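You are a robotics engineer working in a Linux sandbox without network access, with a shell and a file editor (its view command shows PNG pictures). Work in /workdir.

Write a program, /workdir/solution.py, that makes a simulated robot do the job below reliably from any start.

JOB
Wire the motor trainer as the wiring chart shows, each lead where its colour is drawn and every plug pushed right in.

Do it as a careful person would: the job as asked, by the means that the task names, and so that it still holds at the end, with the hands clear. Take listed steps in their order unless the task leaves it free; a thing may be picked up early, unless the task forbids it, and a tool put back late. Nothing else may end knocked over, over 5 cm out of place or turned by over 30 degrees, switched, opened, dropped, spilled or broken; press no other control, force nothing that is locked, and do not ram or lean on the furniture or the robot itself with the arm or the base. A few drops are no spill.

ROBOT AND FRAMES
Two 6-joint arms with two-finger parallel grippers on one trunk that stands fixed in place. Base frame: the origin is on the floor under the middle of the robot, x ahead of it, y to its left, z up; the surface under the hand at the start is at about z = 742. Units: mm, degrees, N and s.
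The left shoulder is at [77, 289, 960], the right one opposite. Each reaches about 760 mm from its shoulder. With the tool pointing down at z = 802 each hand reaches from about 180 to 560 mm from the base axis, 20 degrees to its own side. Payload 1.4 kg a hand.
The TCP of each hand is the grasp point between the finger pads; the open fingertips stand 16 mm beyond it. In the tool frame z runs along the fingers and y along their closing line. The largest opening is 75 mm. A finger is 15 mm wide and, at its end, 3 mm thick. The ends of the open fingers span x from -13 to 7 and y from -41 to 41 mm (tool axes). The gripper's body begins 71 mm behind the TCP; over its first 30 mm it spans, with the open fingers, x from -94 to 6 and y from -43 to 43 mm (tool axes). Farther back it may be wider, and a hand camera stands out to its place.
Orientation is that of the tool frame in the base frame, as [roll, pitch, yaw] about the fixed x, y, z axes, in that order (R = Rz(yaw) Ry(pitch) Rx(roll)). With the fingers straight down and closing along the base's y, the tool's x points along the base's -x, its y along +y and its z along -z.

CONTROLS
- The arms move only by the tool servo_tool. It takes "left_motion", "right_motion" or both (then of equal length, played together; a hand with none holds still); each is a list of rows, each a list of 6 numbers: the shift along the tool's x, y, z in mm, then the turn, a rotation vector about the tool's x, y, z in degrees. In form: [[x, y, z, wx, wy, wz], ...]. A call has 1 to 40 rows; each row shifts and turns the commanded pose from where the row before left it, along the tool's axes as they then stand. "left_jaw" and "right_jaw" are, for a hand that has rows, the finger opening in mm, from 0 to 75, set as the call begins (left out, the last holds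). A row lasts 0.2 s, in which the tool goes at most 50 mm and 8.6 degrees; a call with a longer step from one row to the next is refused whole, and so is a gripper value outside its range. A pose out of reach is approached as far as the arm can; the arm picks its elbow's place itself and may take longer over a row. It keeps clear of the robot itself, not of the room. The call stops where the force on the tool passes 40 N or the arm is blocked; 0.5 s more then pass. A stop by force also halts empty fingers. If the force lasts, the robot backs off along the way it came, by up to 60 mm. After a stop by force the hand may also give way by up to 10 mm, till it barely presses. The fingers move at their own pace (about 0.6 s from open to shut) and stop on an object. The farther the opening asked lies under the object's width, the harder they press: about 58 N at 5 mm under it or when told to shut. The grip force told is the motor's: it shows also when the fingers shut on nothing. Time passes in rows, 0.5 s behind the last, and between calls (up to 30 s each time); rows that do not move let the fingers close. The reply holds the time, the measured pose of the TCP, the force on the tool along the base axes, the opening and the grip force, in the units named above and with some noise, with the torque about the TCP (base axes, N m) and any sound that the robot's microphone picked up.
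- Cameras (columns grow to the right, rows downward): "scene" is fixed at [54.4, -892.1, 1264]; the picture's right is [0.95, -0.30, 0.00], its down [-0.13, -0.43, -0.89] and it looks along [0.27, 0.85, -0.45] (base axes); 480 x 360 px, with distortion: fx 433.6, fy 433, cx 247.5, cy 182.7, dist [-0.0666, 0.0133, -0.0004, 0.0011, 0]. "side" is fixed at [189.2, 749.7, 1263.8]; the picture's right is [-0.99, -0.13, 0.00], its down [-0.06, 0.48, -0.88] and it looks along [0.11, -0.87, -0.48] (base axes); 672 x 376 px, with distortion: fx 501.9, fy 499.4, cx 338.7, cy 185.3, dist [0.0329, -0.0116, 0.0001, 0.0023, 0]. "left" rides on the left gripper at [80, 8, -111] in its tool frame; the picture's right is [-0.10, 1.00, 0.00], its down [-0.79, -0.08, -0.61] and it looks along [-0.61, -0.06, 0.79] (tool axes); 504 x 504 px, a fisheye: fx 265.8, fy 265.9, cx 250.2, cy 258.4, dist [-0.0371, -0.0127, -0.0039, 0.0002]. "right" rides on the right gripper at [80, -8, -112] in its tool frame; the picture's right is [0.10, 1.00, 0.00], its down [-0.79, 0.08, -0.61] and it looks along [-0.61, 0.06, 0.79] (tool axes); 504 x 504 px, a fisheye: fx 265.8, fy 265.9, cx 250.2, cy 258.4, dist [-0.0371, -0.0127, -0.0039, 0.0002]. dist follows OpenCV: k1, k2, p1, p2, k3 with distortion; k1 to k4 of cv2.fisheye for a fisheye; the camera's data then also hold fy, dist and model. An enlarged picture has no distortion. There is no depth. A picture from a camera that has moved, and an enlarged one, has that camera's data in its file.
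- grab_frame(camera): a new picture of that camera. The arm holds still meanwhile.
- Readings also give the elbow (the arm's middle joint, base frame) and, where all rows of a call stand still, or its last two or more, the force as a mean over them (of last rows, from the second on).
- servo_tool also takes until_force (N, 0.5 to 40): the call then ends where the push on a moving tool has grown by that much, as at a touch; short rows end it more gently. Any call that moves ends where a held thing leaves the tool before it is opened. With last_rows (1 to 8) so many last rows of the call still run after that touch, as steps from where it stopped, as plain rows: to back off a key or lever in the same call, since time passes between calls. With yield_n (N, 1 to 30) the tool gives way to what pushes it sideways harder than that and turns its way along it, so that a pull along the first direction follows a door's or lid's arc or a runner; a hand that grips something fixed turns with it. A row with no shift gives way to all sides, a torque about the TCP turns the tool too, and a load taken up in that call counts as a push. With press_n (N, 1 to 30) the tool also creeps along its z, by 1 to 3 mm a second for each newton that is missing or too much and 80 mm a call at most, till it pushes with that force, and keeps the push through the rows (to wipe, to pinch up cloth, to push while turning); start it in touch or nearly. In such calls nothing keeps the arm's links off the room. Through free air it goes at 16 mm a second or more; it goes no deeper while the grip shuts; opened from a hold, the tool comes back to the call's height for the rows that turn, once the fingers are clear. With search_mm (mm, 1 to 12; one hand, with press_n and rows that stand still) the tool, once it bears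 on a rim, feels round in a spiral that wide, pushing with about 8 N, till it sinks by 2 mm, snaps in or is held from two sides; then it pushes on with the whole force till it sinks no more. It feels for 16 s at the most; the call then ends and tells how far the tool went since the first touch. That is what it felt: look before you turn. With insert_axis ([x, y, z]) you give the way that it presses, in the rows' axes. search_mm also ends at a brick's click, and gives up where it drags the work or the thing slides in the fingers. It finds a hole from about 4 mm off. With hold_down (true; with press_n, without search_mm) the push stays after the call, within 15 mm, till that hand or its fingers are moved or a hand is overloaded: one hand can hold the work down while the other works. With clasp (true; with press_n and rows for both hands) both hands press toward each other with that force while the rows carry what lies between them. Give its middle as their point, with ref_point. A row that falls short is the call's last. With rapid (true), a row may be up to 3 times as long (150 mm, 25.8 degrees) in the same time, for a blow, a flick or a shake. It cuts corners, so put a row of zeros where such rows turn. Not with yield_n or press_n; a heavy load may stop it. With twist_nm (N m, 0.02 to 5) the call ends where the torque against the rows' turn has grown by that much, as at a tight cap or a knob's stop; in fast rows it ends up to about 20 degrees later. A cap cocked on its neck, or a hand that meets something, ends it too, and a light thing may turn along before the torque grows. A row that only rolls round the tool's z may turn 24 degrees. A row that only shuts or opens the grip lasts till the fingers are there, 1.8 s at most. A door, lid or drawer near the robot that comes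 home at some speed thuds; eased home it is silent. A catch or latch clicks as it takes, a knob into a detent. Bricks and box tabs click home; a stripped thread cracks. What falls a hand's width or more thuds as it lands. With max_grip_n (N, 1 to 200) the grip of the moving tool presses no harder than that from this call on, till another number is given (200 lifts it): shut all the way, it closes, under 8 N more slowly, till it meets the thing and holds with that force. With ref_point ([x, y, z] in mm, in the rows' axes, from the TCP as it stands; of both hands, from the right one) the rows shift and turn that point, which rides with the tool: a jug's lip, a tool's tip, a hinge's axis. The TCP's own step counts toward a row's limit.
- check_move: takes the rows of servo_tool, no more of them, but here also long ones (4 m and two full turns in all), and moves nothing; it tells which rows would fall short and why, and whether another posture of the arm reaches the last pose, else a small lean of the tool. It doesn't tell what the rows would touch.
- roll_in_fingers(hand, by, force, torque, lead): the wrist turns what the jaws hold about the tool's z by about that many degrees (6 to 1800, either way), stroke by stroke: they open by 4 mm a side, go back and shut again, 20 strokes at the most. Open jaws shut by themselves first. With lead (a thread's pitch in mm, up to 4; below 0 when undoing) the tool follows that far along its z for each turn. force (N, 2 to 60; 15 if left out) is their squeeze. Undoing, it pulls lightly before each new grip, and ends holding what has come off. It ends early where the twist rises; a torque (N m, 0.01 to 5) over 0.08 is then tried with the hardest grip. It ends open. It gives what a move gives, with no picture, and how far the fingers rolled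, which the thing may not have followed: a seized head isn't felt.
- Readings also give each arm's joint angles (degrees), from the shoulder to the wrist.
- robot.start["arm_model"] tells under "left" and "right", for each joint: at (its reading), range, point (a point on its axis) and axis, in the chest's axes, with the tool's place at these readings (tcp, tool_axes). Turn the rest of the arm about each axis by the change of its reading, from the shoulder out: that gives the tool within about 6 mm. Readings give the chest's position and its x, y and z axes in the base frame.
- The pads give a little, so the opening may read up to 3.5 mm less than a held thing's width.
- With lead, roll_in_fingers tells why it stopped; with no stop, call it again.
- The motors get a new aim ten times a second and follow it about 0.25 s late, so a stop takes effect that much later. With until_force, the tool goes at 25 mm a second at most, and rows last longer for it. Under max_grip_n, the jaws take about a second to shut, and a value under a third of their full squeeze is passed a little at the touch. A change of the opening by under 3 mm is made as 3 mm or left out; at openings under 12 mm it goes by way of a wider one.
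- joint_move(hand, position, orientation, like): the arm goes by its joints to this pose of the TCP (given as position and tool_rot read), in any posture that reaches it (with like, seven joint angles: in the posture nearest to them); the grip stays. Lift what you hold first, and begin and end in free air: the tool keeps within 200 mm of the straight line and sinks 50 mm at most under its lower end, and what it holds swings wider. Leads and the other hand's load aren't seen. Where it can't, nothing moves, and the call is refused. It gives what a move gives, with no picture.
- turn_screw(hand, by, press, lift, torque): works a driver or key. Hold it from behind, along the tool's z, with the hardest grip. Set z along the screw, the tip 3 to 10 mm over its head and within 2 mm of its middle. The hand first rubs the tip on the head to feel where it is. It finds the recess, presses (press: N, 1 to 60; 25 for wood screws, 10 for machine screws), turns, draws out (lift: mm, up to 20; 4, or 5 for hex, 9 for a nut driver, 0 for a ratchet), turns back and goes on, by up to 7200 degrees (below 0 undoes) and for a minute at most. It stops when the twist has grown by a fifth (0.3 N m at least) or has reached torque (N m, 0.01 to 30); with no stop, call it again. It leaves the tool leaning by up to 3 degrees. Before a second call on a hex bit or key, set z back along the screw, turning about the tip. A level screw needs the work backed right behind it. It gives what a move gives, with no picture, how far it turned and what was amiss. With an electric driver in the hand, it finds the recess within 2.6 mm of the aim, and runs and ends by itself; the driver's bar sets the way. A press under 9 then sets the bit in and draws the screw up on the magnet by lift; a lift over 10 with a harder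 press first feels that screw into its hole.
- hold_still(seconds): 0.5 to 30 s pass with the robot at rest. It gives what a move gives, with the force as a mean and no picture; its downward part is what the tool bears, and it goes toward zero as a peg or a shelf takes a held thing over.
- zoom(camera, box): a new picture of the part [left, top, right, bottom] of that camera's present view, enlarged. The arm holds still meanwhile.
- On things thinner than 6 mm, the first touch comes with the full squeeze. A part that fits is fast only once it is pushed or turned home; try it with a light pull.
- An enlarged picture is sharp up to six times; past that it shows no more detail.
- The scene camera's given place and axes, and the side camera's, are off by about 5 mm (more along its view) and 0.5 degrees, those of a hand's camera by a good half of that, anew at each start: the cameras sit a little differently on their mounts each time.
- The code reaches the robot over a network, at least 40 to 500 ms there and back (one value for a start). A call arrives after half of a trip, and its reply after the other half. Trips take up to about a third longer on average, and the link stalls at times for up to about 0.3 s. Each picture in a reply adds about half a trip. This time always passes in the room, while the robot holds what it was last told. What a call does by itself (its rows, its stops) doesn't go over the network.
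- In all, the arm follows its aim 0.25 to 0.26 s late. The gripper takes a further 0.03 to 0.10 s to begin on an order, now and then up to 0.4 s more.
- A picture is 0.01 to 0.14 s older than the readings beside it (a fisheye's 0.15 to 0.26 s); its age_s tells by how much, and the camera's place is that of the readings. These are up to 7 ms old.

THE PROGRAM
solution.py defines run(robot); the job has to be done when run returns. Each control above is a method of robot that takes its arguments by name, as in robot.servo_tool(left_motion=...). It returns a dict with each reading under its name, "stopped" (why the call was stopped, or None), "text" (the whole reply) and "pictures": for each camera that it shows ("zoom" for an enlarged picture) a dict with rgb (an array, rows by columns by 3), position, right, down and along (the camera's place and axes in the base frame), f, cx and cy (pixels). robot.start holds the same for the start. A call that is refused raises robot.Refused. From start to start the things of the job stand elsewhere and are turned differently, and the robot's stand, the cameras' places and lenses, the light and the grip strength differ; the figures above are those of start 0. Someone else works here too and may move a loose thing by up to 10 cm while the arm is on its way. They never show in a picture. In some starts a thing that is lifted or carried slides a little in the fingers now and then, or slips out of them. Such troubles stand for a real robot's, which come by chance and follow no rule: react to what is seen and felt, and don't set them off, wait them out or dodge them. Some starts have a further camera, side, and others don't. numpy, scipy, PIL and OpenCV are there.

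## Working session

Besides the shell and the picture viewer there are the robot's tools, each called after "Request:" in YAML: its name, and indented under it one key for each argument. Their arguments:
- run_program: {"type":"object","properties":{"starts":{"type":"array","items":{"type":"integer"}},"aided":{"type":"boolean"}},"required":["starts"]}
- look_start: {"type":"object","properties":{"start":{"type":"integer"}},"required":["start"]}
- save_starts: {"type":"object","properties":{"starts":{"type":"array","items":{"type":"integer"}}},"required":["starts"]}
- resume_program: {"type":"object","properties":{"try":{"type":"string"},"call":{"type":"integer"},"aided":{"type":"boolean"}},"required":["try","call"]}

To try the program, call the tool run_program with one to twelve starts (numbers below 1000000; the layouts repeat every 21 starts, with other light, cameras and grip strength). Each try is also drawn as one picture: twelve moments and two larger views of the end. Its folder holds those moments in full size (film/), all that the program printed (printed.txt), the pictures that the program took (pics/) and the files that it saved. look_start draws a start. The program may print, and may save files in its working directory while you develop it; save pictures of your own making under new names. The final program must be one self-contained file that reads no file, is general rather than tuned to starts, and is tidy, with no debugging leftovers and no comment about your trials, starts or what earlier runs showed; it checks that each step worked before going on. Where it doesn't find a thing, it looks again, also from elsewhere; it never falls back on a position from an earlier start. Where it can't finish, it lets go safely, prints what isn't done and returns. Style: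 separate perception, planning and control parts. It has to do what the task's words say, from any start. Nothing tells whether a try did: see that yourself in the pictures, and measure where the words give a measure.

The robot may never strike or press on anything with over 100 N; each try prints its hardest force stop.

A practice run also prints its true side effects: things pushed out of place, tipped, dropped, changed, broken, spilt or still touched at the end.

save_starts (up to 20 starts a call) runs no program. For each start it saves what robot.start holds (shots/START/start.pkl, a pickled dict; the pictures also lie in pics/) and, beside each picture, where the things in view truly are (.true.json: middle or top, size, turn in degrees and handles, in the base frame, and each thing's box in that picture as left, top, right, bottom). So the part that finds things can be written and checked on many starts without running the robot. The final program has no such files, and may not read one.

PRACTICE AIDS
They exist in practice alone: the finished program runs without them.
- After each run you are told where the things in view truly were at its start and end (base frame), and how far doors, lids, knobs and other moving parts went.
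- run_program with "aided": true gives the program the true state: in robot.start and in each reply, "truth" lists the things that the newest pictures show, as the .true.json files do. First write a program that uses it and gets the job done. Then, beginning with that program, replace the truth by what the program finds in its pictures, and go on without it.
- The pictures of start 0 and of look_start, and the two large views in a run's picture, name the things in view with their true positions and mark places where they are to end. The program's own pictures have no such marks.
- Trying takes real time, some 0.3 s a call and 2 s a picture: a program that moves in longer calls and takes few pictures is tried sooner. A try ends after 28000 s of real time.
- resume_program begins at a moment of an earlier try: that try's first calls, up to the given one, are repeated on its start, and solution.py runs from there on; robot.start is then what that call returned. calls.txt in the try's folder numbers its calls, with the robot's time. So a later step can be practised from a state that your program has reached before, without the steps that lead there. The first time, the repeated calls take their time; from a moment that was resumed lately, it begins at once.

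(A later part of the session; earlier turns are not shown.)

View /workdir/v/a.png

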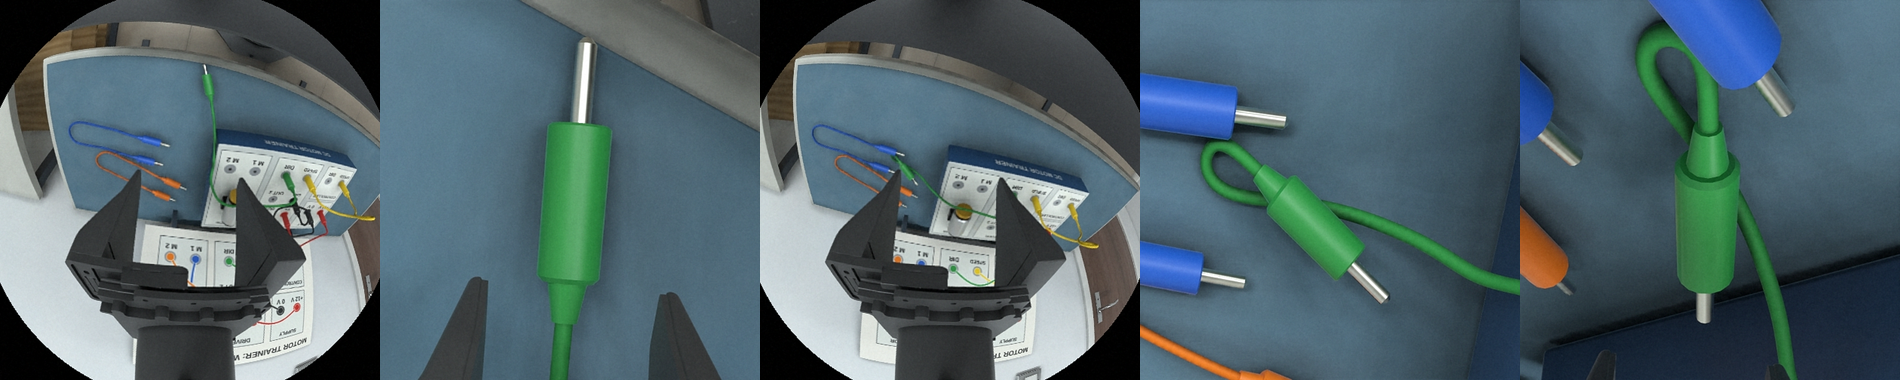

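```bash
cd /workdir; ls; wc -l src/*.py; cat src/a_geometry.py src/b_panel.py
```

```text
build.py
dev
ed.py
lg
mont.py
pic.py
pics
pt
runs
shots
sm
solution.py
src
start0
v
  203 src/a_geometry.py
  293 src/b_panel.py
   65 src/c_chart.py
  292 src/d_plugs.py
  124 src/h_room.py
  245 src/i_plans.py
  104 src/m_arm.py
  211 src/n_skills.py
  243 src/z_job.py
 1780 total
"""Wires the motor trainer as its chart shows.

Each plug is pinched near its rear end, swung pin-down in a light grip against a wall of the
trainer, lined up over its socket by the hand's camera and pushed in until it snaps home.

Units are mm, degrees and N. Poses are 4 x 4 matrices. The panel frame lies in the middle of
the trainer's top: x to the right, y away from the robot, z up.
"""
import copy
import itertools
from dataclasses import dataclass

import cv2
import numpy as np
from scipy.optimize import least_squares, linear_sum_assignment
from scipy.spatial.transform import Rotation

# ---------------------------------------------------------------------------------------------
# Dimensions of the things
# ---------------------------------------------------------------------------------------------

TABLE_Z = 742.0
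PANEL_Z = 792.0
PANEL_HALF = np.array([145.0, 99.0])
SOCKET_NAMES = ["+12 V", "0 V", "controller SPEED", "controller DIR", "V+", "OUT 1",
                "GND", "OUT 2", "driver SPEED", "driver DIR", "M 1", "M 2"]
SOCKETS = np.array([[-119, 34, 0], [-79, 34, 0], [-119, -58, 0], [-79, -58, 0],
                    [-23, 46, 0], [23, 46, 0], [-23, 2, 0], [23, 2, 0],
                    [-23, -58, 0], [23, -58, 0], [79, -58, 0], [119, -58, 0]], float)
SOCKET_RADIUS = 9.0
PRINTED_FRAMES = np.array([[-138.82, -59.16, 1.18, 90.82], [-138.82, -59.16, -91.78, -6.19],
                           [-45.82, 47.82, -90.78, 90.82], [60.19, 137.82, -90.78, 90.82]])

PIN_LENGTH = 16.0
PLUG_RADIUS = 6.0

UP = np.array([0.0, 0.0, 1.0])


# ---------------------------------------------------------------------------------------------
# Geometry
# ---------------------------------------------------------------------------------------------

def norm(v):
    return np.linalg.norm(v, axis=-1)


def unit(v):
    v = np.asarray(v, float)
    return v / (norm(v)[..., None] + 1e-12)


def sin(angle):
    return np.sin(np.radians(angle))


def cos(angle):
    return np.cos(np.radians(angle))


def atan2(y, x):
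    return np.degrees(np.arctan2(y, x))


def wrap(angle):
    return (angle + 180) % 360 - 180


def azimuth(v):
    return atan2(v[1], v[0])


def heading(angle):
    return np.array([cos(angle), sin(angle), 0.0])


def rot_x(angle):
    c, s = cos(angle), sin(angle)
    return np.array([[1, 0, 0], [0, c, -s], [0, s, c]])


def rot_y(angle):
    c, s = cos(angle), sin(angle)
    return np.array([[c, 0, s], [0, 1, 0], [-s, 0, c]])


def rot_z(angle):
    c, s = cos(angle), sin(angle)
    return np.array([[c, -s, 0], [s, c, 0], [0, 0, 1]])


def rot(vector):
    return cv2.Rodrigues(np.radians(np.asarray(vector, float)))[0]


def rot_vector(R):
    return Rotation.from_matrix(R).as_rotvec(degrees=True)


def pose(R, p):
    T = np.eye(4)
    T[:3, :3], T[:3, 3] = R, p
    return T


def inverse(T):
    return pose(T[:3, :3].T, -T[:3, :3].T @ T[:3, 3])


def apply(T, points):
    return np.asarray(points, float) @ T[:3, :3].T + T[:3, 3]


def shifted(T, shift):
    return pose(T[:3, :3], T[:3, 3] + shift)


def step_pose(step):
    """The pose that a shift and a rotation vector stand for."""
    return pose(rot(step[3:6]), step[:3])


def pose_step(T):
    return np.r_[T[:3, 3], rot_vector(T[:3, :3])]


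# ---------------------------------------------------------------------------------------------
# The arms' kinematics
# ---------------------------------------------------------------------------------------------

HANDS = {"left": 1, "right": -1}
UPPER_ARM, FOREARM, WRIST_LINK, ELBOW_OFFSET = 264.0, 252.2, 73.8, 13.77
WRIST_TO_TCP = np.array([44.0, 0.0, 166.4])
JOINT_MIN = np.array([-148.0, -88.0, 25.0, -88.0, 2.0, -118.0])
JOINT_MAX = np.array([173.0, 118.0, 175.0, 88.0, 178.0, 118.0])
JOINT_STIFFNESS = np.array([80.0, 80.0, 80.0, 10.0, 10.0, 10.0])  # N m / rad


def shoulder(hand):
    return np.array([60.0, 300.0 * HANDS[hand], 960.0])


def chain(hand, q):
    """The tool's pose, and a point on and the direction of each joint's axis."""
    s = HANDS[hand]
    R1 = rot_z(-s * q[0])
    p2 = shoulder(hand) + 20 * R1[:, 0]
    p3 = p2 + UPPER_ARM * (R1 @ rot_y(q[1]))[:, 2]
    p4 = p3 + FOREARM * (R1 @ rot_y(q[1] + q[2] - ELBOW_OFFSET))[:, 2]
    R4 = R1 @ rot_y(q[1] + q[2] + q[3])
    p5 = p4 + WRIST_LINK * R4[:, 2]
    R5 = R4 @ rot_x(-s * (q[4] - 90))
    R6 = R5 @ rot_z(-s * q[5])
    points = np.array([shoulder(hand), p2, p3, p4, p5, p5])
    axes = np.array([-s * UP, R1[:, 1], R1[:, 1], R1[:, 1], -s * R4[:, 0], -s * R5[:, 2]])
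    return pose(R6, p5 + R6 @ WRIST_TO_TCP), points, axes


def forward(hand, q):
    return chain(hand, q)[0]


def joints_for(hand, T):
    """Joint angles for a pose of the tool; out of reach, those of the stretched arm."""
    s, R = HANDS[hand], T[:3, :3]
    wrist = T[:3, 3] - R @ WRIST_TO_TCP - shoulder(hand)
    swing = azimuth(wrist)
    M = rot_z(-swing) @ R
    pitch = atan2(M[0, 2], M[2, 2]) % 360
    lean = np.degrees(np.arcsin(np.clip(-M[1, 2], -1, 1)))
    roll = azimuth((rot_y(pitch) @ rot_x(lean)).T @ M[:, 0])
    r = norm(wrist[:2]) - 20 - WRIST_LINK * sin(pitch)
    z = wrist[2] - WRIST_LINK * cos(pitch)
    c = (r * r + z * z - UPPER_ARM ** 2 - FOREARM ** 2) / (2 * UPPER_ARM * FOREARM)
    elbow = np.degrees(np.arccos(np.clip(c, -1, 1)))
    lift = atan2(r, z) - atan2(FOREARM * sin(elbow), UPPER_ARM + FOREARM * cos(elbow))
    elbow += ELBOW_OFFSET
    return np.array([-s * swing, lift, elbow, pitch - lift - elbow, 90 - s * lean, -s * roll])


def joint_margin(q):
    return min((q - JOINT_MIN).min(), (JOINT_MAX - q).min())


def joint_give(hand, q, point, force):
    """How far the soft joints have to be commanded ahead to exert a force at a point."""
    T, points, axes = chain(hand, q)
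    torque = np.cross(axes, apply(T, point) - points) @ force / 1000
    return np.degrees(torque / JOINT_STIFFNESS)


def hand_pose(place, facing, tilt=0.0, roll=0.0, point=(0, 0, 0)):
    """The pose that brings a point of the tool to a place.

    The hand faces the way that its camera looks, and tilt leans the fingers that way.
    """
    R = rot_z(facing) @ rot_y(180 - tilt) @ rot_x(roll)
    return pose(R, place - R @ np.asarray(point, float))


def read_pose(reply, hand):
    R = Rotation.from_euler("xyz", reply[hand + "_tool_rot"], degrees=True).as_matrix()
    return pose(R, reply[hand + "_position"])


# ---------------------------------------------------------------------------------------------
# Perception: pictures
# ---------------------------------------------------------------------------------------------

class Picture:
    """A picture with its lens and the colour that it shows for the grey sockets.

    read is the camera's pose as the robot reads it, pose as it is calibrated; fixed tells
    whether the panel was made out in the picture.
    """

    def __init__(self, data, neutral=(160.0, 160.0, 160.0)):
        self.rgb, self.neutral = np.asarray(data["rgb"], np.float32), np.array(neutral)
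        u, _, v = np.linalg.svd(np.array([data["right"], data["down"], data["along"]]).T)
        self.read = self.pose = pose(u @ v, data["position"])
        self.focal = np.array([data["f"], data.get("fy", data["f"])])
        self.centre = np.array([data["cx"], data["cy"]]) - 0.5
        self.fisheye = data["dist"] if data.get("model") == "fisheye" else None
        self.fixed = False

    def in_frame(self, frame):
        """The same picture, posed in another frame."""
        other = copy.copy(self)
        other.pose = inverse(frame) @ self.pose
        return other

    def _stretch(self, angle):
        return np.polyval([*self.fisheye[3::-1], 1.0], angle * angle)

    def pixel(self, points):
        """Where points given in the camera's own frame appear."""
        if self.fisheye is None:
            flat = points[..., :2] / np.maximum(points[..., 2:], 1e-3)
        else:
            angle = np.minimum(np.arctan2(norm(points[..., :2]), points[..., 2]), 1.3)
            flat = unit(points[..., :2]) * (angle * self._stretch(angle))[..., None]
        return flat * self.focal + self.centre

    def ray(self, pixels):
        """The directions of pixels in the camera's own frame."""
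        flat = (np.asarray(pixels, float) - self.centre) / self.focal
        if self.fisheye is None:
            return unit(np.concatenate([flat, np.ones_like(flat[..., :1])], -1))
        angle = radius = norm(flat)
        for _ in range(10):
            angle = np.minimum(radius / self._stretch(angle), 1.3)
        angle = angle[..., None]
        return np.concatenate([unit(flat) * np.sin(angle), np.cos(angle)], -1)

    def project(self, points, camera=None):
        return self.pixel(apply(inverse(self.pose if camera is None else camera), points))

    def shows(self, pixels):
        inside = ((pixels > 2) & (pixels < np.array(self.rgb.shape[1::-1]) - 3)).all(-1)
        if self.fisheye is not None:
            inside &= norm((pixels - self.centre) / self.focal) < 1.0
        return inside

    @property
    def grey(self):
        return self.rgb[..., 1:].mean(-1)


def sample(image, pixels):
    """The image's values at an array of pixels; NaN outside it."""
    pixels = np.asarray(pixels, np.float32)
    grid = pixels if pixels.ndim == 3 else pixels.reshape(1, -1, 2)
    values = cv2.remap(image, grid, None, cv2.INTER_LINEAR, borderValue=[np.nan] * 4)
    return values.reshape(pixels.shape[:-1] + image.shape[2:])


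def plane_grid(half_x, half_y, step):
    x, y = np.meshgrid(np.arange(-half_x, half_x, step), np.arange(-half_y, half_y, step))
    return np.stack([x, y, np.zeros_like(x)], -1).astype(float)


def peak_offset(values, best):
    """Refines each row's best index by a parabola through its neighbours."""
    rows = np.arange(len(best))
    left, middle, right = (values[rows, best + k] for k in (-1, 0, 1))
    return np.clip(0.5 * (left - right) / (left - 2 * middle + right - 1e-9), -1, 1)


# ---------------------------------------------------------------------------------------------
# Perception: the trainer's panel
# ---------------------------------------------------------------------------------------------

def panel_marks():
    """Points along the socket rims and printed lines: places, normals, and which are lines."""
    marks = [(*(socket + SOCKET_RADIUS * heading(a)), *heading(a), 0)
             for socket in SOCKETS for a in range(0, 360, 18)]
    for x0, x1, y0, y1 in PRINTED_FRAMES:
        marks += [(x, y, 0, 1, 0, 0, 1) for x in (x0, x1) for y in np.arange(y0 + 4, y1 - 3, 4)]
        marks += [(x, y, 0, 0, 1, 0, 1) for y in (y0, y1) for x in np.arange(x0 + 4, x1 - 3, 4)]
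    marks = np.array(marks)
    return marks[:, :3], marks[:, 3:6], marks[:, 6] > 0


MARK_PLACES, MARK_NORMALS, MARK_IS_LINE = panel_marks()


def find_dots(contrast, step, layout, radius, scales, turns):
    """Searches a flat map for a pattern of dots; gives each dot's place as (column, row)."""
    contrast = cv2.GaussianBlur(contrast, (0, 0), 2.0)
    half = np.int32(np.abs(layout).max(0) * max(scales) / step + 18)
    best, found = -np.inf, None
    for scale, turn in itertools.product(scales, turns):
        dots = layout @ rot_z(turn)[:2, :2].T * scale / step + half
        template = np.zeros(2 * half[::-1], np.float32)
        for dot in dots:
            cv2.circle(template, tuple(np.int32(dot * 16)), int(radius / step * 16), 1, -1, 8, 4)
        template = cv2.GaussianBlur(template, (0, 0), 2.5)
        template -= cv2.GaussianBlur(template, (0, 0), 7)
        match = cv2.matchTemplate(contrast, template, cv2.TM_CCORR) / np.linalg.norm(template)
        _, score, _, corner = cv2.minMaxLoc(match)
        if score > best:
            best, found = score, dots + corner
    smooth = np.pad(cv2.GaussianBlur(contrast, (0, 0), 1.5), 4)
    for dot in found:
        column, row = np.clip(np.int32(dot.round()), 0, np.array(contrast.shape[::-1]) - 1)
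        window = smooth[row:row + 9, column:column + 9]
        dot[:] = np.array(cv2.minMaxLoc(window)[3]) + (column - 4, row - 4)
    return found


def search_panel(picture, camera):
    """The camera's rough pose over the panel, from a guess that may be far off."""
    half, step = 330, 2.0
    grey = np.nan_to_num(sample(picture.grey, picture.project(plane_grid(half, half, step), camera)))
    disc = cv2.getStructuringElement(cv2.MORPH_ELLIPSE, (15, 15))
    paper = cv2.morphologyEx(grey, cv2.MORPH_CLOSE, disc)
    contrast = np.clip((paper - grey) / (paper + 20), 0, 0.35)
    contrast *= np.clip(paper / np.percentile(paper, 97), 0, 1) ** 2
    dots = find_dots(contrast, step, SOCKETS[:, :2], SOCKET_RADIUS,
                     (0.88, 0.94, 1.0, 1.06, 1.12), range(-30, 31, 3)) * step - half
    seen = picture.project(np.c_[dots, np.zeros(len(dots))], camera)
    turn = azimuth(dots[11] - dots[2])
    camera = inverse(pose(rot_z(turn), [*dots.mean(0), 0] - rot_z(turn) @ SOCKETS.mean(0))) @ camera

    def misses(x):
        return np.r_[(picture.project(SOCKETS, camera @ step_pose(x)) - seen).ravel(), x[3:] / 5]

    return camera @ step_pose(least_squares(misses, np.zeros(6), loss="cauchy", f_scale=1.5).x)


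def locate_marks(picture, camera, reach):
    """Looks across each mark for it; gives which were seen and the rays to them."""
    step, pad, wide = 0.2, 10, 7
    across = np.arange(-reach - pad * step, reach + pad * step + 0.01, step)
    along, grey = np.cross(UP, MARK_NORMALS), picture.grey
    lines = MARK_PLACES[:, None] + across[:, None] * MARK_NORMALS[:, None]
    profile = np.mean([sample(grey, picture.project(lines + o * along[:, None], camera))
                       for o in (-0.5, 0, 0.5)], 0)
    seen = np.isfinite(profile).all(1) & (apply(inverse(camera), MARK_PLACES)[:, 2] > 20)
    profile = cv2.GaussianBlur(np.nan_to_num(profile), (9, 1), 1.5)

    def at(offset):
        return profile[:, pad + offset:offset - pad]

    is_line, rows = MARK_IS_LINE[:, None], np.arange(len(profile))
    ridge = np.minimum(at(-wide), at(wide)) - at(0)
    strength = np.where(is_line, ridge, at(2) - at(-2)) / (at(wide) + 20)
    last = strength.shape[1] - 2
    best = (np.minimum(strength, 0.25) + 0.01 * strength).argmax(1)
    seen &= (best > 0) & (best <= last) & (strength[rows, best] > 0.03)
    best = np.clip(best, 1, last)
    sharp = np.where(is_line, -at(0), at(2) - at(-2))
    for _ in range(2):
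        best = np.clip(best + np.argmax([sharp[rows, best + k] for k in (-1, 0, 1)], 0) - 1, 1, last)
    offset = across[pad + best] + step * peak_offset(sharp, best)
    return seen, unit(apply(inverse(camera), MARK_PLACES + offset[:, None] * MARK_NORMALS))


def track_panel(picture, camera):
    """Refines the camera's pose over the panel; None if too little of the print is seen."""
    for reach in (6, 4, 2.5, 1.5, 1.2):
        seen, rays = locate_marks(picture, camera, reach)
        if seen.sum() < 100:
            return None
        places, normals, rays = MARK_PLACES[seen], MARK_NORMALS[seen], rays[seen]
        weight = norm(picture.project(places + normals, camera) - picture.project(places, camera))
        weight = np.minimum(weight, 3.3)

        def misses(x):
            moved = camera @ step_pose(x)
            d = rays @ moved[:3, :3].T
            hits = moved[:3, 3] - d * (moved[2, 3] / d[:, 2:])
            return np.r_[((hits - places) * normals).sum(1) * weight, x * 0.01]

        fit = least_squares(misses, np.zeros(6), loss="cauchy", f_scale=0.25 * reach)
        camera = camera @ step_pose(fit.x)
    errors = np.abs(fit.fun[:-6])
    close = errors < 0.3 * np.maximum(weight, 1)
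    note("  track", seen.sum(), close.sum(), np.median(errors))  #dev
    if close.sum() < 110 or close.mean() < 0.55:
        return None
    return camera, np.linalg.inv(fit.jac.T @ fit.jac) * 0.5 ** 2


# ---------------------------------------------------------------------------------------------
# Perception: calibration of the arms against the panel
# ---------------------------------------------------------------------------------------------

class Calibration:
    """Estimates where the panel lies and how the hands truly stand, from views of the panel.

    Each arm has offsets of its joints, a sag of four joints under its weight, and offsets of
    its tool and its shoulder. A Kalman filter follows these and the panel's place and turn.
    """

    ARM_MEAN = np.r_[np.zeros(6), 0.07, 0.02, 0.45, 0.8, np.zeros(12)]
    ARM_SPREAD = np.r_[[2] * 6, 0.04, 0.06, 0.2, 0.35, [4] * 3, [0.7] * 3, [4] * 3, [0.7] * 3]
    LINK_WEIGHTS = np.array([1.3, 1.0, 0.7, 0.9]) * 9.81e-3
    MODEL_NOISE = np.diag([0.7] * 3 + [0.15] * 3) ** 2

    def __init__(self, start):
        self.read_mount = {hand: inverse(read_pose(start, hand)) @ Picture(start["pictures"][hand]).read
                           for hand in HANDS}
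        self.mount = dict(self.read_mount)
        self.state = np.r_[self.ARM_MEAN, self.ARM_MEAN, 420.0, 0.0, 0.0]
        self.covariance = np.diag(np.r_[self.ARM_SPREAD, self.ARM_SPREAD, 200, 200, 20] ** 2)

    @staticmethod
    def _panel(state):
        return pose(rot_z(state[-1] - 90), [state[-3], state[-2], PANEL_Z])

    @property
    def panel(self):
        return self._panel(self.state)

    def _true(self, hand, read, state):
        size = len(self.ARM_MEAN)
        errors = state[:size] if hand == "left" else state[size:2 * size]
        q = joints_for(hand, read)
        tool, points, axes = chain(hand, q)
        middles = np.array([points[1:3].mean(0), points[2:4].mean(0), points[4],
                            points[4] + 70 * tool[:3, 2]])
        bend = errors[:6].copy()
        for j in range(1, 5):
            lever = self.LINK_WEIGHTS[j - 1:] @ (middles[j - 1:] - points[j])
            bend[j] += errors[5 + j] * (lever[0] * axes[j, 1] - lever[1] * axes[j, 0])
        base = pose(np.eye(3), points[0])
        return (base @ step_pose(errors[16:]) @ inverse(base) @ forward(hand, q + bend)
                @ inverse(tool) @ read @ step_pose(errors[10:16]))

    def true(self, hand, read):
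        """Where the tool truly is at a read pose."""
        return self._true(hand, read, self.state)

    def reading_for(self, hand, true):
        """What has to be read for the tool to be at a true pose."""
        read = true
        for _ in range(4):
            read = read @ inverse(self.true(hand, read)) @ true
        return read

    def move_mount(self, hand, mount):
        """Adopts a camera's measured place on its hand; the tool's offset moves the other way."""
        first = 10 if hand == "left" else 10 + len(self.ARM_MEAN)
        self.state[first:first + 3] -= mount[:3, 3] - self.mount[hand][:3, 3]
        self.mount[hand] = mount

    def camera(self, hand, picture):
        return self.true(hand, picture.read @ inverse(self.read_mount[hand])) @ self.mount[hand]

    def update(self, hand, picture, over_panel, spread):
        """Takes in a camera's pose over the panel, unless it contradicts what is known."""
        read = picture.read @ inverse(self.read_mount[hand])
        mount = self.mount[hand]
        seen = over_panel @ inverse(mount)
        R = mount[:3, :3]
        carry = np.block([[R, np.radians(np.cross(mount[:3, 3], R.T).T)], [np.zeros((3, 3)), R]])
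        noise = self.MODEL_NOISE + carry @ spread @ carry.T

        def miss(state):
            return pose_step(inverse(self._panel(state) @ seen) @ self._true(hand, read, state))

        note("  fix", hand, miss(self.state), np.sqrt(np.diag(noise)))  #dev
        state = self.state
        for _ in range(3):
            now = miss(state)
            H = np.array([miss(state + d) - now for d in np.eye(len(state)) * 0.01]).T / 0.01
            surprise = -now - H @ (self.state - state)
            weight = np.linalg.inv(H @ self.covariance @ H.T + noise)
            gain = self.covariance @ H.T @ weight
            state = self.state + gain @ surprise
        note("     chi", surprise @ weight @ surprise, state[-3:])  #dev
        if surprise @ weight @ surprise > 150:
            return False
        self.state, self.covariance = state, self.covariance - gain @ H @ self.covariance
        return True
```

```bash
cd /workdir; cat src/c_chart.py src/d_plugs.py
```

```text
# ---------------------------------------------------------------------------------------------
# Perception: the camera's mount
# ---------------------------------------------------------------------------------------------

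OPEN_FINGERTIPS = np.array([[6.5, 39.0, 15.0], [6.5, -39.0, 15.0]])


def measure_mount(pictures, mount):
    """The camera's place on the hand, from the open fingertips in several of its pictures.

    The fingers are what stays dark in all of them.
    """
    lens, half, zoom = pictures[0], 22, 4
    brightest = np.max([picture.grey for picture in pictures], 0)
    tips = []
    for expected in lens.project(OPEN_FINGERTIPS, mount):
        patch = sample(brightest, plane_grid(half, half, 1 / zoom)[..., :2] + expected)
        dark = np.uint8(patch < np.percentile(patch, [3, 60]).mean())
        _, labels, stats, _ = cv2.connectedComponentsWithStats(dark)
        if len(stats) < 2:
            return mount
        rows, columns = np.nonzero(labels == 1 + stats[1:, cv2.CC_STAT_AREA].argmax())
        top = rows < rows.min() + 2 * zoom
        tips.append(expected - half + np.array([columns[top].mean(), rows.min()]) / zoom)
    fit = least_squares(lambda x: (lens.project(OPEN_FINGERTIPS, shifted(mount, x)) - tips).ravel(),
                        np.zeros(3))
    note("mount", fit.x, fit.fun)  #dev
    return shifted(mount, fit.x) if norm(fit.x) < 14 and norm(fit.fun) < 3 else mount


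# ---------------------------------------------------------------------------------------------
# Perception: colours and the chart
# ---------------------------------------------------------------------------------------------

CHART_INKS = {"red": (0.81, 0.24, 0.23), "black": (0.23, 0.23, 0.24), "yellow": (0.97, 0.86, 0.22),
              "green": (0.26, 0.64, 0.33), "blue": (0.25, 0.43, 0.85), "orange": (0.97, 0.54, 0.22)}
CHART_SCALE = 1.27
CHART_TURN = rot_z(-90) @ rot_x(78)


def read_chart(picture, guess):
    """Gives each colour's two sockets and the chart's pose, or None if the reading is doubtful.

    The chart is drawn like the panel, with a coloured dot on each socket.
    """
    half, step = np.array([360, 260]), 2.0
    flat = np.nan_to_num(sample(picture.rgb, picture.project(apply(guess, plane_grid(*half, step)))))
    paper = cv2.morphologyEx(flat, cv2.MORPH_CLOSE, cv2.getStructuringElement(cv2.MORPH_ELLIPSE, (21, 21)))
    ink = cv2.GaussianBlur(flat / (paper + 5), (0, 0), 1.2)
    lit = np.clip(paper.min(-1) / np.percentile(paper.min(-1), 90), 0, 1) ** 2
    dots = find_dots(np.clip(1 - ink.min(-1), 0, 0.5) * lit, step, SOCKETS[:, :2], 12,
                     np.arange(1.05, 1.7, 0.06), range(-12, 13, 4))
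    inks = np.repeat(list(CHART_INKS.values()), 2, 0)
    unlike = norm(sample(ink, dots)[:, None] - inks)
    sockets, matches = linear_sum_assignment(np.nan_to_num(unlike, nan=9))
    seen = picture.project(apply(guess, np.c_[dots * step - half, np.zeros(len(dots))]))
    fit = least_squares(lambda x: np.r_[(picture.project(apply(guess @ step_pose(x), CHART_SCALE * SOCKETS))
                                         - seen).ravel(), x[3:] / 2], np.zeros(6))
    note("chart", unlike[sockets, matches].max(), np.abs(fit.fun[:-3]).max(), fit.x)  #dev
    if not unlike[sockets, matches].max() < 0.3 or np.abs(fit.fun[:-3]).max() > 6:
        return None
    wiring = {colour: [int(s) for s in sockets[matches // 2 == i]] for i, colour in enumerate(CHART_INKS)}
    return wiring, guess @ step_pose(fit.x)


# ---------------------------------------------------------------------------------------------
# Perception: plugs. A plug's frame lies in the middle of its body, with z toward the pin's tip.
# ---------------------------------------------------------------------------------------------

TIP = np.array([0.0, 0.0, 31.0])
BODY_PROFILE = np.array([(15, 5.6), (14.5, 6.08), (-14, 6.08), (-15, 5.05)])  # z, radius
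PIN_PROFILE = np.array([(31, 1.0), (30, 2.0), (15, 2.0)])
RING = np.array([heading(a) for a in np.arange(0, 360, 7.5)])

# Shares of red, green and blue once the grey sockets are balanced to neutral.
PLUG_TINTS = {"red": (0.62, 0.20, 0.18), "black": (0.34, 0.335, 0.325), "yellow": (0.48, 0.40, 0.12),
              "green": (0.23, 0.50, 0.27), "blue": (0.18, 0.29, 0.53), "orange": (0.56, 0.305, 0.135)}
GREY_SOCKETS = [2, 3, 5, 7, 8, 9, 10, 11]


def clear_of_fingers(points):
    """Whether points, given in a hand camera's frame, are seen ahead of its fingertips."""
    return (points[..., 1] < -0.17 * points[..., 2]) & (points[..., 2] > 0)


def socket_grey(picture, camera):
    """The colours that a picture shows on the grey sockets."""
    spots = np.array([SOCKETS[s] + 6 * heading(a) for s in GREY_SOCKETS for a in range(0, 360, 45)])
    pixels = picture.project(spots, camera)
    return sample(picture.rgb, pixels)[picture.shows(pixels) & clear_of_fingers(apply(inverse(camera), spots))]


def likeness(balanced, colour):
    """From 0 to 1, how much each pixel looks like a lead of that colour."""
    balanced = np.nan_to_num(balanced)
    light = balanced.sum(-1)
    off = norm(balanced / (light[..., None] + 0.01) - PLUG_TINTS[colour])
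    if colour == "black":
        return np.clip((0.06 - off) / 0.025, 0, 1) * np.clip((1.9 - light) / 0.4, 0, 1)
    alike = np.clip((0.12 - off) / 0.06, 0, 1) * np.clip((light - 0.5) / 0.3, 0, 1)
    for other, tint in PLUG_TINTS.items():
        if other != colour:
            alike *= off < norm(balanced / (light[..., None] + 0.01) - tint) + 0.01
    return alike


def lying_plug(centre, direction, pitch=0.0):
    return pose(rot_z(direction) @ rot_y(90 + pitch), centre)


def pitch_of(plug):
    """By how much a plug's pin points downward."""
    return np.degrees(np.arcsin(-plug[2, 2]))


def plug_templates():
    """For each direction of the pin, weights for maps of thick colour, colour and glint."""
    cells = plane_grid(34, 34, 1.0)
    for direction in np.arange(0, 360, 7.5):
        along, across = cells @ heading(direction), np.abs(cells @ heading(direction + 90))

        def zone(back, front, inner, outer):
            inside = (along >= back) & (along <= front) & (across >= inner) & (across <= outer)
            return np.float32(inside / inside.sum())

        body = zone(-15, 14, 0, 5) - 0.7 * zone(-14, 14, 10, 15) - 0.5 * zone(-32, -23, 0, 9)
        ends = 0.25 * zone(-28, -17, 0, 1.5) - 0.5 * zone(18, 29, 0, 7)
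        yield direction, np.dstack([body, ends, 0.3 * zone(18, 28, 0, 1.5)]) / 1.2


PLUG_TEMPLATES = list(plug_templates())


def find_lying_plugs(picture, colour, around, reach, hidden):
    """Plugs that lie on the level of a point, best first, each with a score of up to about 1.

    hidden lists the corners of convex things that are not to be searched.
    """
    grid = plane_grid(reach, reach, 1.0) + around
    pixels = picture.project(grid)
    usable = np.uint8(picture.shows(pixels) & clear_of_fingers(apply(inverse(picture.pose), grid)))
    eye = picture.pose[:3, 3]
    for corners in hidden:
        shadow = eye + (corners - eye) * ((around[2] - eye[2]) / np.minimum(corners[:, 2:] - eye[2], -20))
        cv2.fillConvexPoly(usable, cv2.convexHull(np.int32(shadow[:, :2] - around[:2] + reach)), 0)
    balanced = np.float32(np.nan_to_num(sample(picture.rgb, pixels)) / picture.neutral)
    alike = np.float32(likeness(cv2.GaussianBlur(balanced, (0, 0), 0.8), colour))
    disc = cv2.getStructuringElement(cv2.MORPH_ELLIPSE, (7, 7))
    thick = cv2.morphologyEx(cv2.blur(alike, (3, 3)), cv2.MORPH_OPEN, disc)
    light = balanced.min(-1)
    glint = np.clip((light - cv2.morphologyEx(light, cv2.MORPH_OPEN, np.ones((9, 9)))) / 0.25, 0, 1)
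    maps = np.pad(np.dstack([thick, alike, glint]), ((34, 33), (34, 33), (0, 0)), "edge")
    middles = (cv2.blur(thick, (9, 9)) > 0.6) & (cv2.blur(thick, (31, 31)) < 0.72)
    middles &= cv2.erode(usable, disc, iterations=2) > 0
    found = []
    for left, top, width, height, _ in cv2.connectedComponentsWithStats(np.uint8(middles))[2][1:]:
        patch = maps[top:top + height + 67, left:left + width + 67]
        scores = np.array([cv2.matchTemplate(patch, template, cv2.TM_CCORR) for _, template in PLUG_TEMPLATES])
        scores *= middles[top:top + height, left:left + width]
        places = grid[top:top + height, left:left + width]
        while scores.max() > 0.5:
            turn, row, column = np.unravel_index(scores.argmax(), scores.shape)
            found.append((float(scores.max()), lying_plug(places[row, column], PLUG_TEMPLATES[turn][0])))
            scores[:, norm(places - places[row, column]) < 22] = 0
    return sorted(found, key=lambda entry: -entry[0])


def outline(picture, plug, profile, spacing):
    """Points along the outline of a turned shape, in the plug's frame, and their normals."""
    points = (profile[:, None, 1:] * RING + profile[:, None, :1] * UP).reshape(-1, 3)
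    pixels = picture.project(apply(plug, points))
    hull = cv2.convexHull(np.float32(pixels), returnPoints=False)[:, 0]
    hull = np.r_[hull, hull[0]]
    length = np.r_[0, np.cumsum(norm(np.diff(pixels[hull], axis=0)))]
    at = np.arange(0, length[-1], spacing)
    edge = unit(np.diff(pixels[hull], axis=0))[np.searchsorted(length, at, "right") - 1]
    return (np.stack([np.interp(at, length, points[hull, i]) for i in range(3)], 1),
            edge[:, ::-1] * [1, -1], np.float32(pixels[hull]))


def plug_edges(picture, plug, colour, reach, rear):
    """Looks across a plug's expected outline, from its tip back to z = rear, for the true one."""
    scale = picture.focal[0] / norm(plug[:3, 3] - picture.pose[:3, 3])
    body, body_normals, hull = outline(picture, plug, BODY_PROFILE, 0.5 * scale)
    pin, pin_normals, _ = outline(picture, plug, PIN_PROFILE, 0.4 * scale)
    keep = body[:, 2] > rear
    shown = np.array([cv2.pointPolygonTest(hull, tuple(pixel), True) < -0.7 * scale
                      for pixel in picture.project(apply(plug, pin))])
    points, normals = np.r_[body[keep], pin[shown]], np.r_[body_normals[keep], pin_normals[shown]]
    on_body = np.arange(len(points)) < keep.sum()
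    pixels, step = picture.project(apply(plug, points)), 0.5
    span, pad = max(2.0, reach * scale), max(6, round(1.4 * scale / step))
    across = step * np.arange(-round(span / step) - pad, round(span / step) + pad + 1)
    smooth = cv2.GaussianBlur(picture.rgb, (0, 0), 1.0) / np.float32(picture.neutral)
    profile = np.nan_to_num(sample(smooth, pixels[:, None] + across[:, None] * normals[:, None]))

    def at(values, offset):
        return values[:, pad + offset:values.shape[1] - pad + offset]

    change = norm(at(profile, 2) - at(profile, -2)) / 0.08
    alike = likeness(profile, colour)
    leaves = np.clip(0.3 + at(alike, -pad) - at(alike, pad), 0, 1)
    strength = np.tanh(change) * np.where(on_body[:, None], leaves, 0.7 - 0.5 * at(alike, -pad))
    rows, last = np.arange(len(points)), change.shape[1] - 2
    near = np.exp(-0.5 * (across[pad:-pad] / span) ** 2)
    best = np.clip((strength * near * (1 + 0.2 * change)).argmax(1), 1, last)
    for _ in range(3):
        best = np.clip(best + np.argmax([change[rows, best + k] for k in (-1, 0, 1)], 0) - 1, 1, last)
    offset = across[pad + best] + step * peak_offset(change, best)
    return points, normals / scale, pixels + offset[:, None] * normals, strength[rows, best], on_body


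@dataclass
class Fit:
    """A plug's fitted pose, the share of its outline that was found, and how unlikely it is."""
    plug: np.ndarray
    body: float
    surprise: float


def fit_plug(pictures, expected, colour, spread, start=None, rear=-16.0, reaches=(2.5, 1.5, 0.8, 0.5, 0.4)):
    """Fits a plug's outline to pictures.

    spread says how far the plug may be from the expected pose: along x, y, z and about x, y.
    """
    x = np.zeros(5) if start is None else pose_step(inverse(expected) @ start)[:5]
    prior = 1 / np.square(spread)
    for reach in reaches:
        edges = [plug_edges(picture, expected @ step_pose(np.r_[x, 0]), colour, reach, rear)
                 for picture in pictures]

        def gaps(x):
            moved = expected @ step_pose(np.r_[x, 0])
            return np.concatenate([((picture.project(apply(moved, points)) - seen) * normals).sum(1)
                                   for picture, (points, normals, seen, _, _) in zip(pictures, edges)])

        weight, on_body = (np.concatenate([edge[i] for edge in edges]) for i in (3, 4))
        for _ in range(4):
            gap = gaps(x)
            trust = weight / (1 + (gap / (0.25 * reach)) ** 2) / (0.6 * reach) ** 2 / len(pictures)
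            J = np.array([gaps(x + d) - gap for d in np.eye(5) * 0.01]).T / 0.01
            x = x - np.linalg.solve(J.T * trust @ J + np.diag(prior), J.T @ (trust * gap) + prior * x)
    found = (np.abs(gaps(x)) < 0.25) & (weight > 0.2)
    plug = expected @ step_pose(np.r_[x, 0])
    show("fit", pictures, plug, edges, found)  #dev
    return Fit(plug, found[on_body].mean(), prior @ x ** 2)


def outline_contrast(picture, alike, plug, rear):
    """How much more a plug's body looks like its colour just inside its outline than outside."""
    scale = picture.focal[0] / norm(plug[:3, 3] - picture.pose[:3, 3])
    points, normals, _ = outline(picture, plug, BODY_PROFILE, scale)
    keep = points[:, 2] > rear
    pixels, step = picture.project(apply(plug, points[keep])), 1.2 * scale * normals[keep]
    return np.nan_to_num(sample(alike, pixels - step) - sample(alike, pixels + step)).mean()


def likeness_map(picture, colour):
    alike = likeness(cv2.GaussianBlur(picture.rgb, (0, 0), 1.0) / picture.neutral, colour)
    return cv2.GaussianBlur(np.float32(alike), (0, 0), 3.0)


def presence(picture, plug, colour):
    """How much of a plug's body shows its colour."""
    spots = [[x, y, z] for x, y in 2.5 * RING[::12, :2] for z in range(-10, 11, 4)]
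    return likeness(sample(picture.rgb, picture.project(apply(plug, spots))) / picture.neutral, colour).mean()


def refine_lying_plug(picture, rough, colour):
    """Fits a plug found on a level to a close picture; its cable may hold its rear end up."""
    alike, fits = likeness_map(picture, colour), []
    sight = rough[:3, 3] - picture.pose[:3, 3]
    for pitch in (0, 12, 24, 36, 50):
        lift = max(15 * sin(pitch) + PLUG_RADIUS * cos(pitch), 30 * sin(pitch) + 2) - PLUG_RADIUS
        centre = rough[:3, 3] + sight * lift / sight[2]
        plugs = [lying_plug(centre, azimuth(rough[:3, 2]) + turn, pitch) @ pose(np.eye(3), [0, y, z])
                 for turn in (-16, -8, 0, 8, 16) for y in (-2, 0, 2) for z in (-3, 0, 3)]
        plug = max(plugs, key=lambda plug: outline_contrast(picture, alike, plug, -16))
        fits.append(fit_plug([picture], plug, colour, [1.5, 3, 3, 8, 4], reaches=(2, 1.2, 0.8, 0.5)))
        fits[-1].surprise += pitch / 10
    fit = max(fits, key=lambda fit: fit.body - fit.surprise / 50)
    note("    pitches", [(round(pitch_of(f.plug)), round(f.body, 2)) for f in fits])  #dev
    return fit


PINCH = np.array([2.0, 0.0, 12.0])  # where a plug's axis passes between the pads, in the tool frame
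PINCH_BEHIND_MIDDLE = 8.0


def held_plug(swing, slide=0.0):
    """A plug's pose in the tool frame: swung from the fingers' line toward the camera."""
    R = rot_y(swing)
    return pose(R, PINCH + (PINCH_BEHIND_MIDDLE + slide) * R[:, 2])


def swing_of(plug):
    return atan2(plug[0, 2], plug[2, 2])


def end_support(picture, plugs):
    """For each pose of a held plug, how clearly its tip and the rim of its rear face show."""
    smooth = cv2.GaussianBlur(picture.rgb, (0, 0), 1.2)
    rim = BODY_PROFILE[-1, 0] * UP + BODY_PROFILE[-1, 1] * RING[np.arange(-5, 6)]
    support = []
    for plug in plugs:
        pin, normals, _ = outline(picture, plug, PIN_PROFILE, 2.0)
        at_tip = pin[:, 2] > TIP[2] - 1.05
        pixels, normals = picture.project(apply(plug, pin[at_tip])), normals[at_tip]
        across, along = (norm(sample(smooth, pixels + 1.5 * d) - sample(smooth, pixels - 1.5 * d))
                         for d in (normals, normals[:, ::-1] * [1, -1]))
        pixels = picture.project(apply(plug, rim))
        bevel, face = (sample(smooth, pixels + [0, d]).sum(-1) for d in (-2, 2))
        support.append([np.tanh(np.maximum(across - along, 0) / 14).mean(),
                        np.tanh((bevel - face) / (bevel + 30) / 0.12).mean()])
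    return np.nan_to_num(support)


def find_held_plug(pictures, colour):
    """The pose of a pin-down plug in the hand and how sure it is, from 0 to 1.

    The pictures are posed in the tool frame. The body's front is found first; the swing about it
    is then told by the plug's two ends, as print or a cable can spoil either of them.
    """
    alike, fits = likeness_map(pictures[-1], colour), []
    for slide in (-9, -4, 1, 6):
        plugs = [shifted(held_plug(swing, slide), [0, y, 0]) for swing in range(-12, 64, 2) for y in (-1, 0, 1)]
        plug = max(plugs, key=lambda plug: outline_contrast(pictures[-1], alike, plug, 2))
        fits.append(fit_plug(pictures, held_plug(swing_of(plug)), colour, [3, 1.5, 3, 3, 15], plug, rear=2))
    fit = max(fits, key=lambda fit: fit.body - fit.surprise / 40)
    front = pose(np.eye(3), [PLUG_RADIUS, 0, BODY_PROFILE[1, 0]])
    for turns in (np.arange(-24, 24, 0.5), np.arange(-3, 3, 0.25)):
        plugs = [fit.plug @ front @ pose(rot_y(turn), np.zeros(3)) @ inverse(front) for turn in turns]
        support = np.max([end_support(picture, plugs) for picture in pictures], 0)
        score = cv2.GaussianBlur(support.sum(1), (1, 5), 1.0)[:, 0]
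        best = score.argmax()
        note("    ends", swing_of(fit.plug), "tip", [(round(swing_of(plugs[i]), 1), round(support[i, k], 2)) for k in (0, 1) for i in [support[:, k].argmax()]], "best", swing_of(plugs[best]), support[best])  #dev
        fit = fit_plug(pictures, plugs[best], colour, [3, 1, 3, 2, 0.2], rear=2, reaches=(0.8, 0.5, 0.4))
    note("    held", swing_of(fit.plug), apply(fit.plug, TIP), apply(inverse(fit.plug), PINCH), fit.body)  #dev
    return fit.plug, min(fit.body, support[best].sum() / 1.5)


def standing_plug(socket, rise=0.0):
    """A plug's pose in the panel frame, short of home by rise."""
    return pose(rot_x(180), SOCKETS[socket] + (TIP[2] - PIN_LENGTH + rise) * UP)


def measure_rise(picture, socket, colour):
    """How far a plug stands out of its socket, in a picture posed in the panel frame, or None."""
    alike = likeness_map(picture, colour)
    plug = max((standing_plug(socket, rise) for rise in np.arange(0, 14, 1.0)),
               key=lambda plug: outline_contrast(picture, alike, plug, -16))
    fit = fit_plug([picture], plug, colour, [0.2, 0.2, 3, 1, 1], reaches=(1.5, 0.8, 0.5))
    rise = fit.plug[2, 3] - standing_plug(socket)[2, 3]
    note("    rise", socket, colour, rise, fit.body, presence(picture, fit.plug, colour))  #dev
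    return rise if fit.body > 0.4 and presence(picture, fit.plug, colour) > 0.4 else None
```

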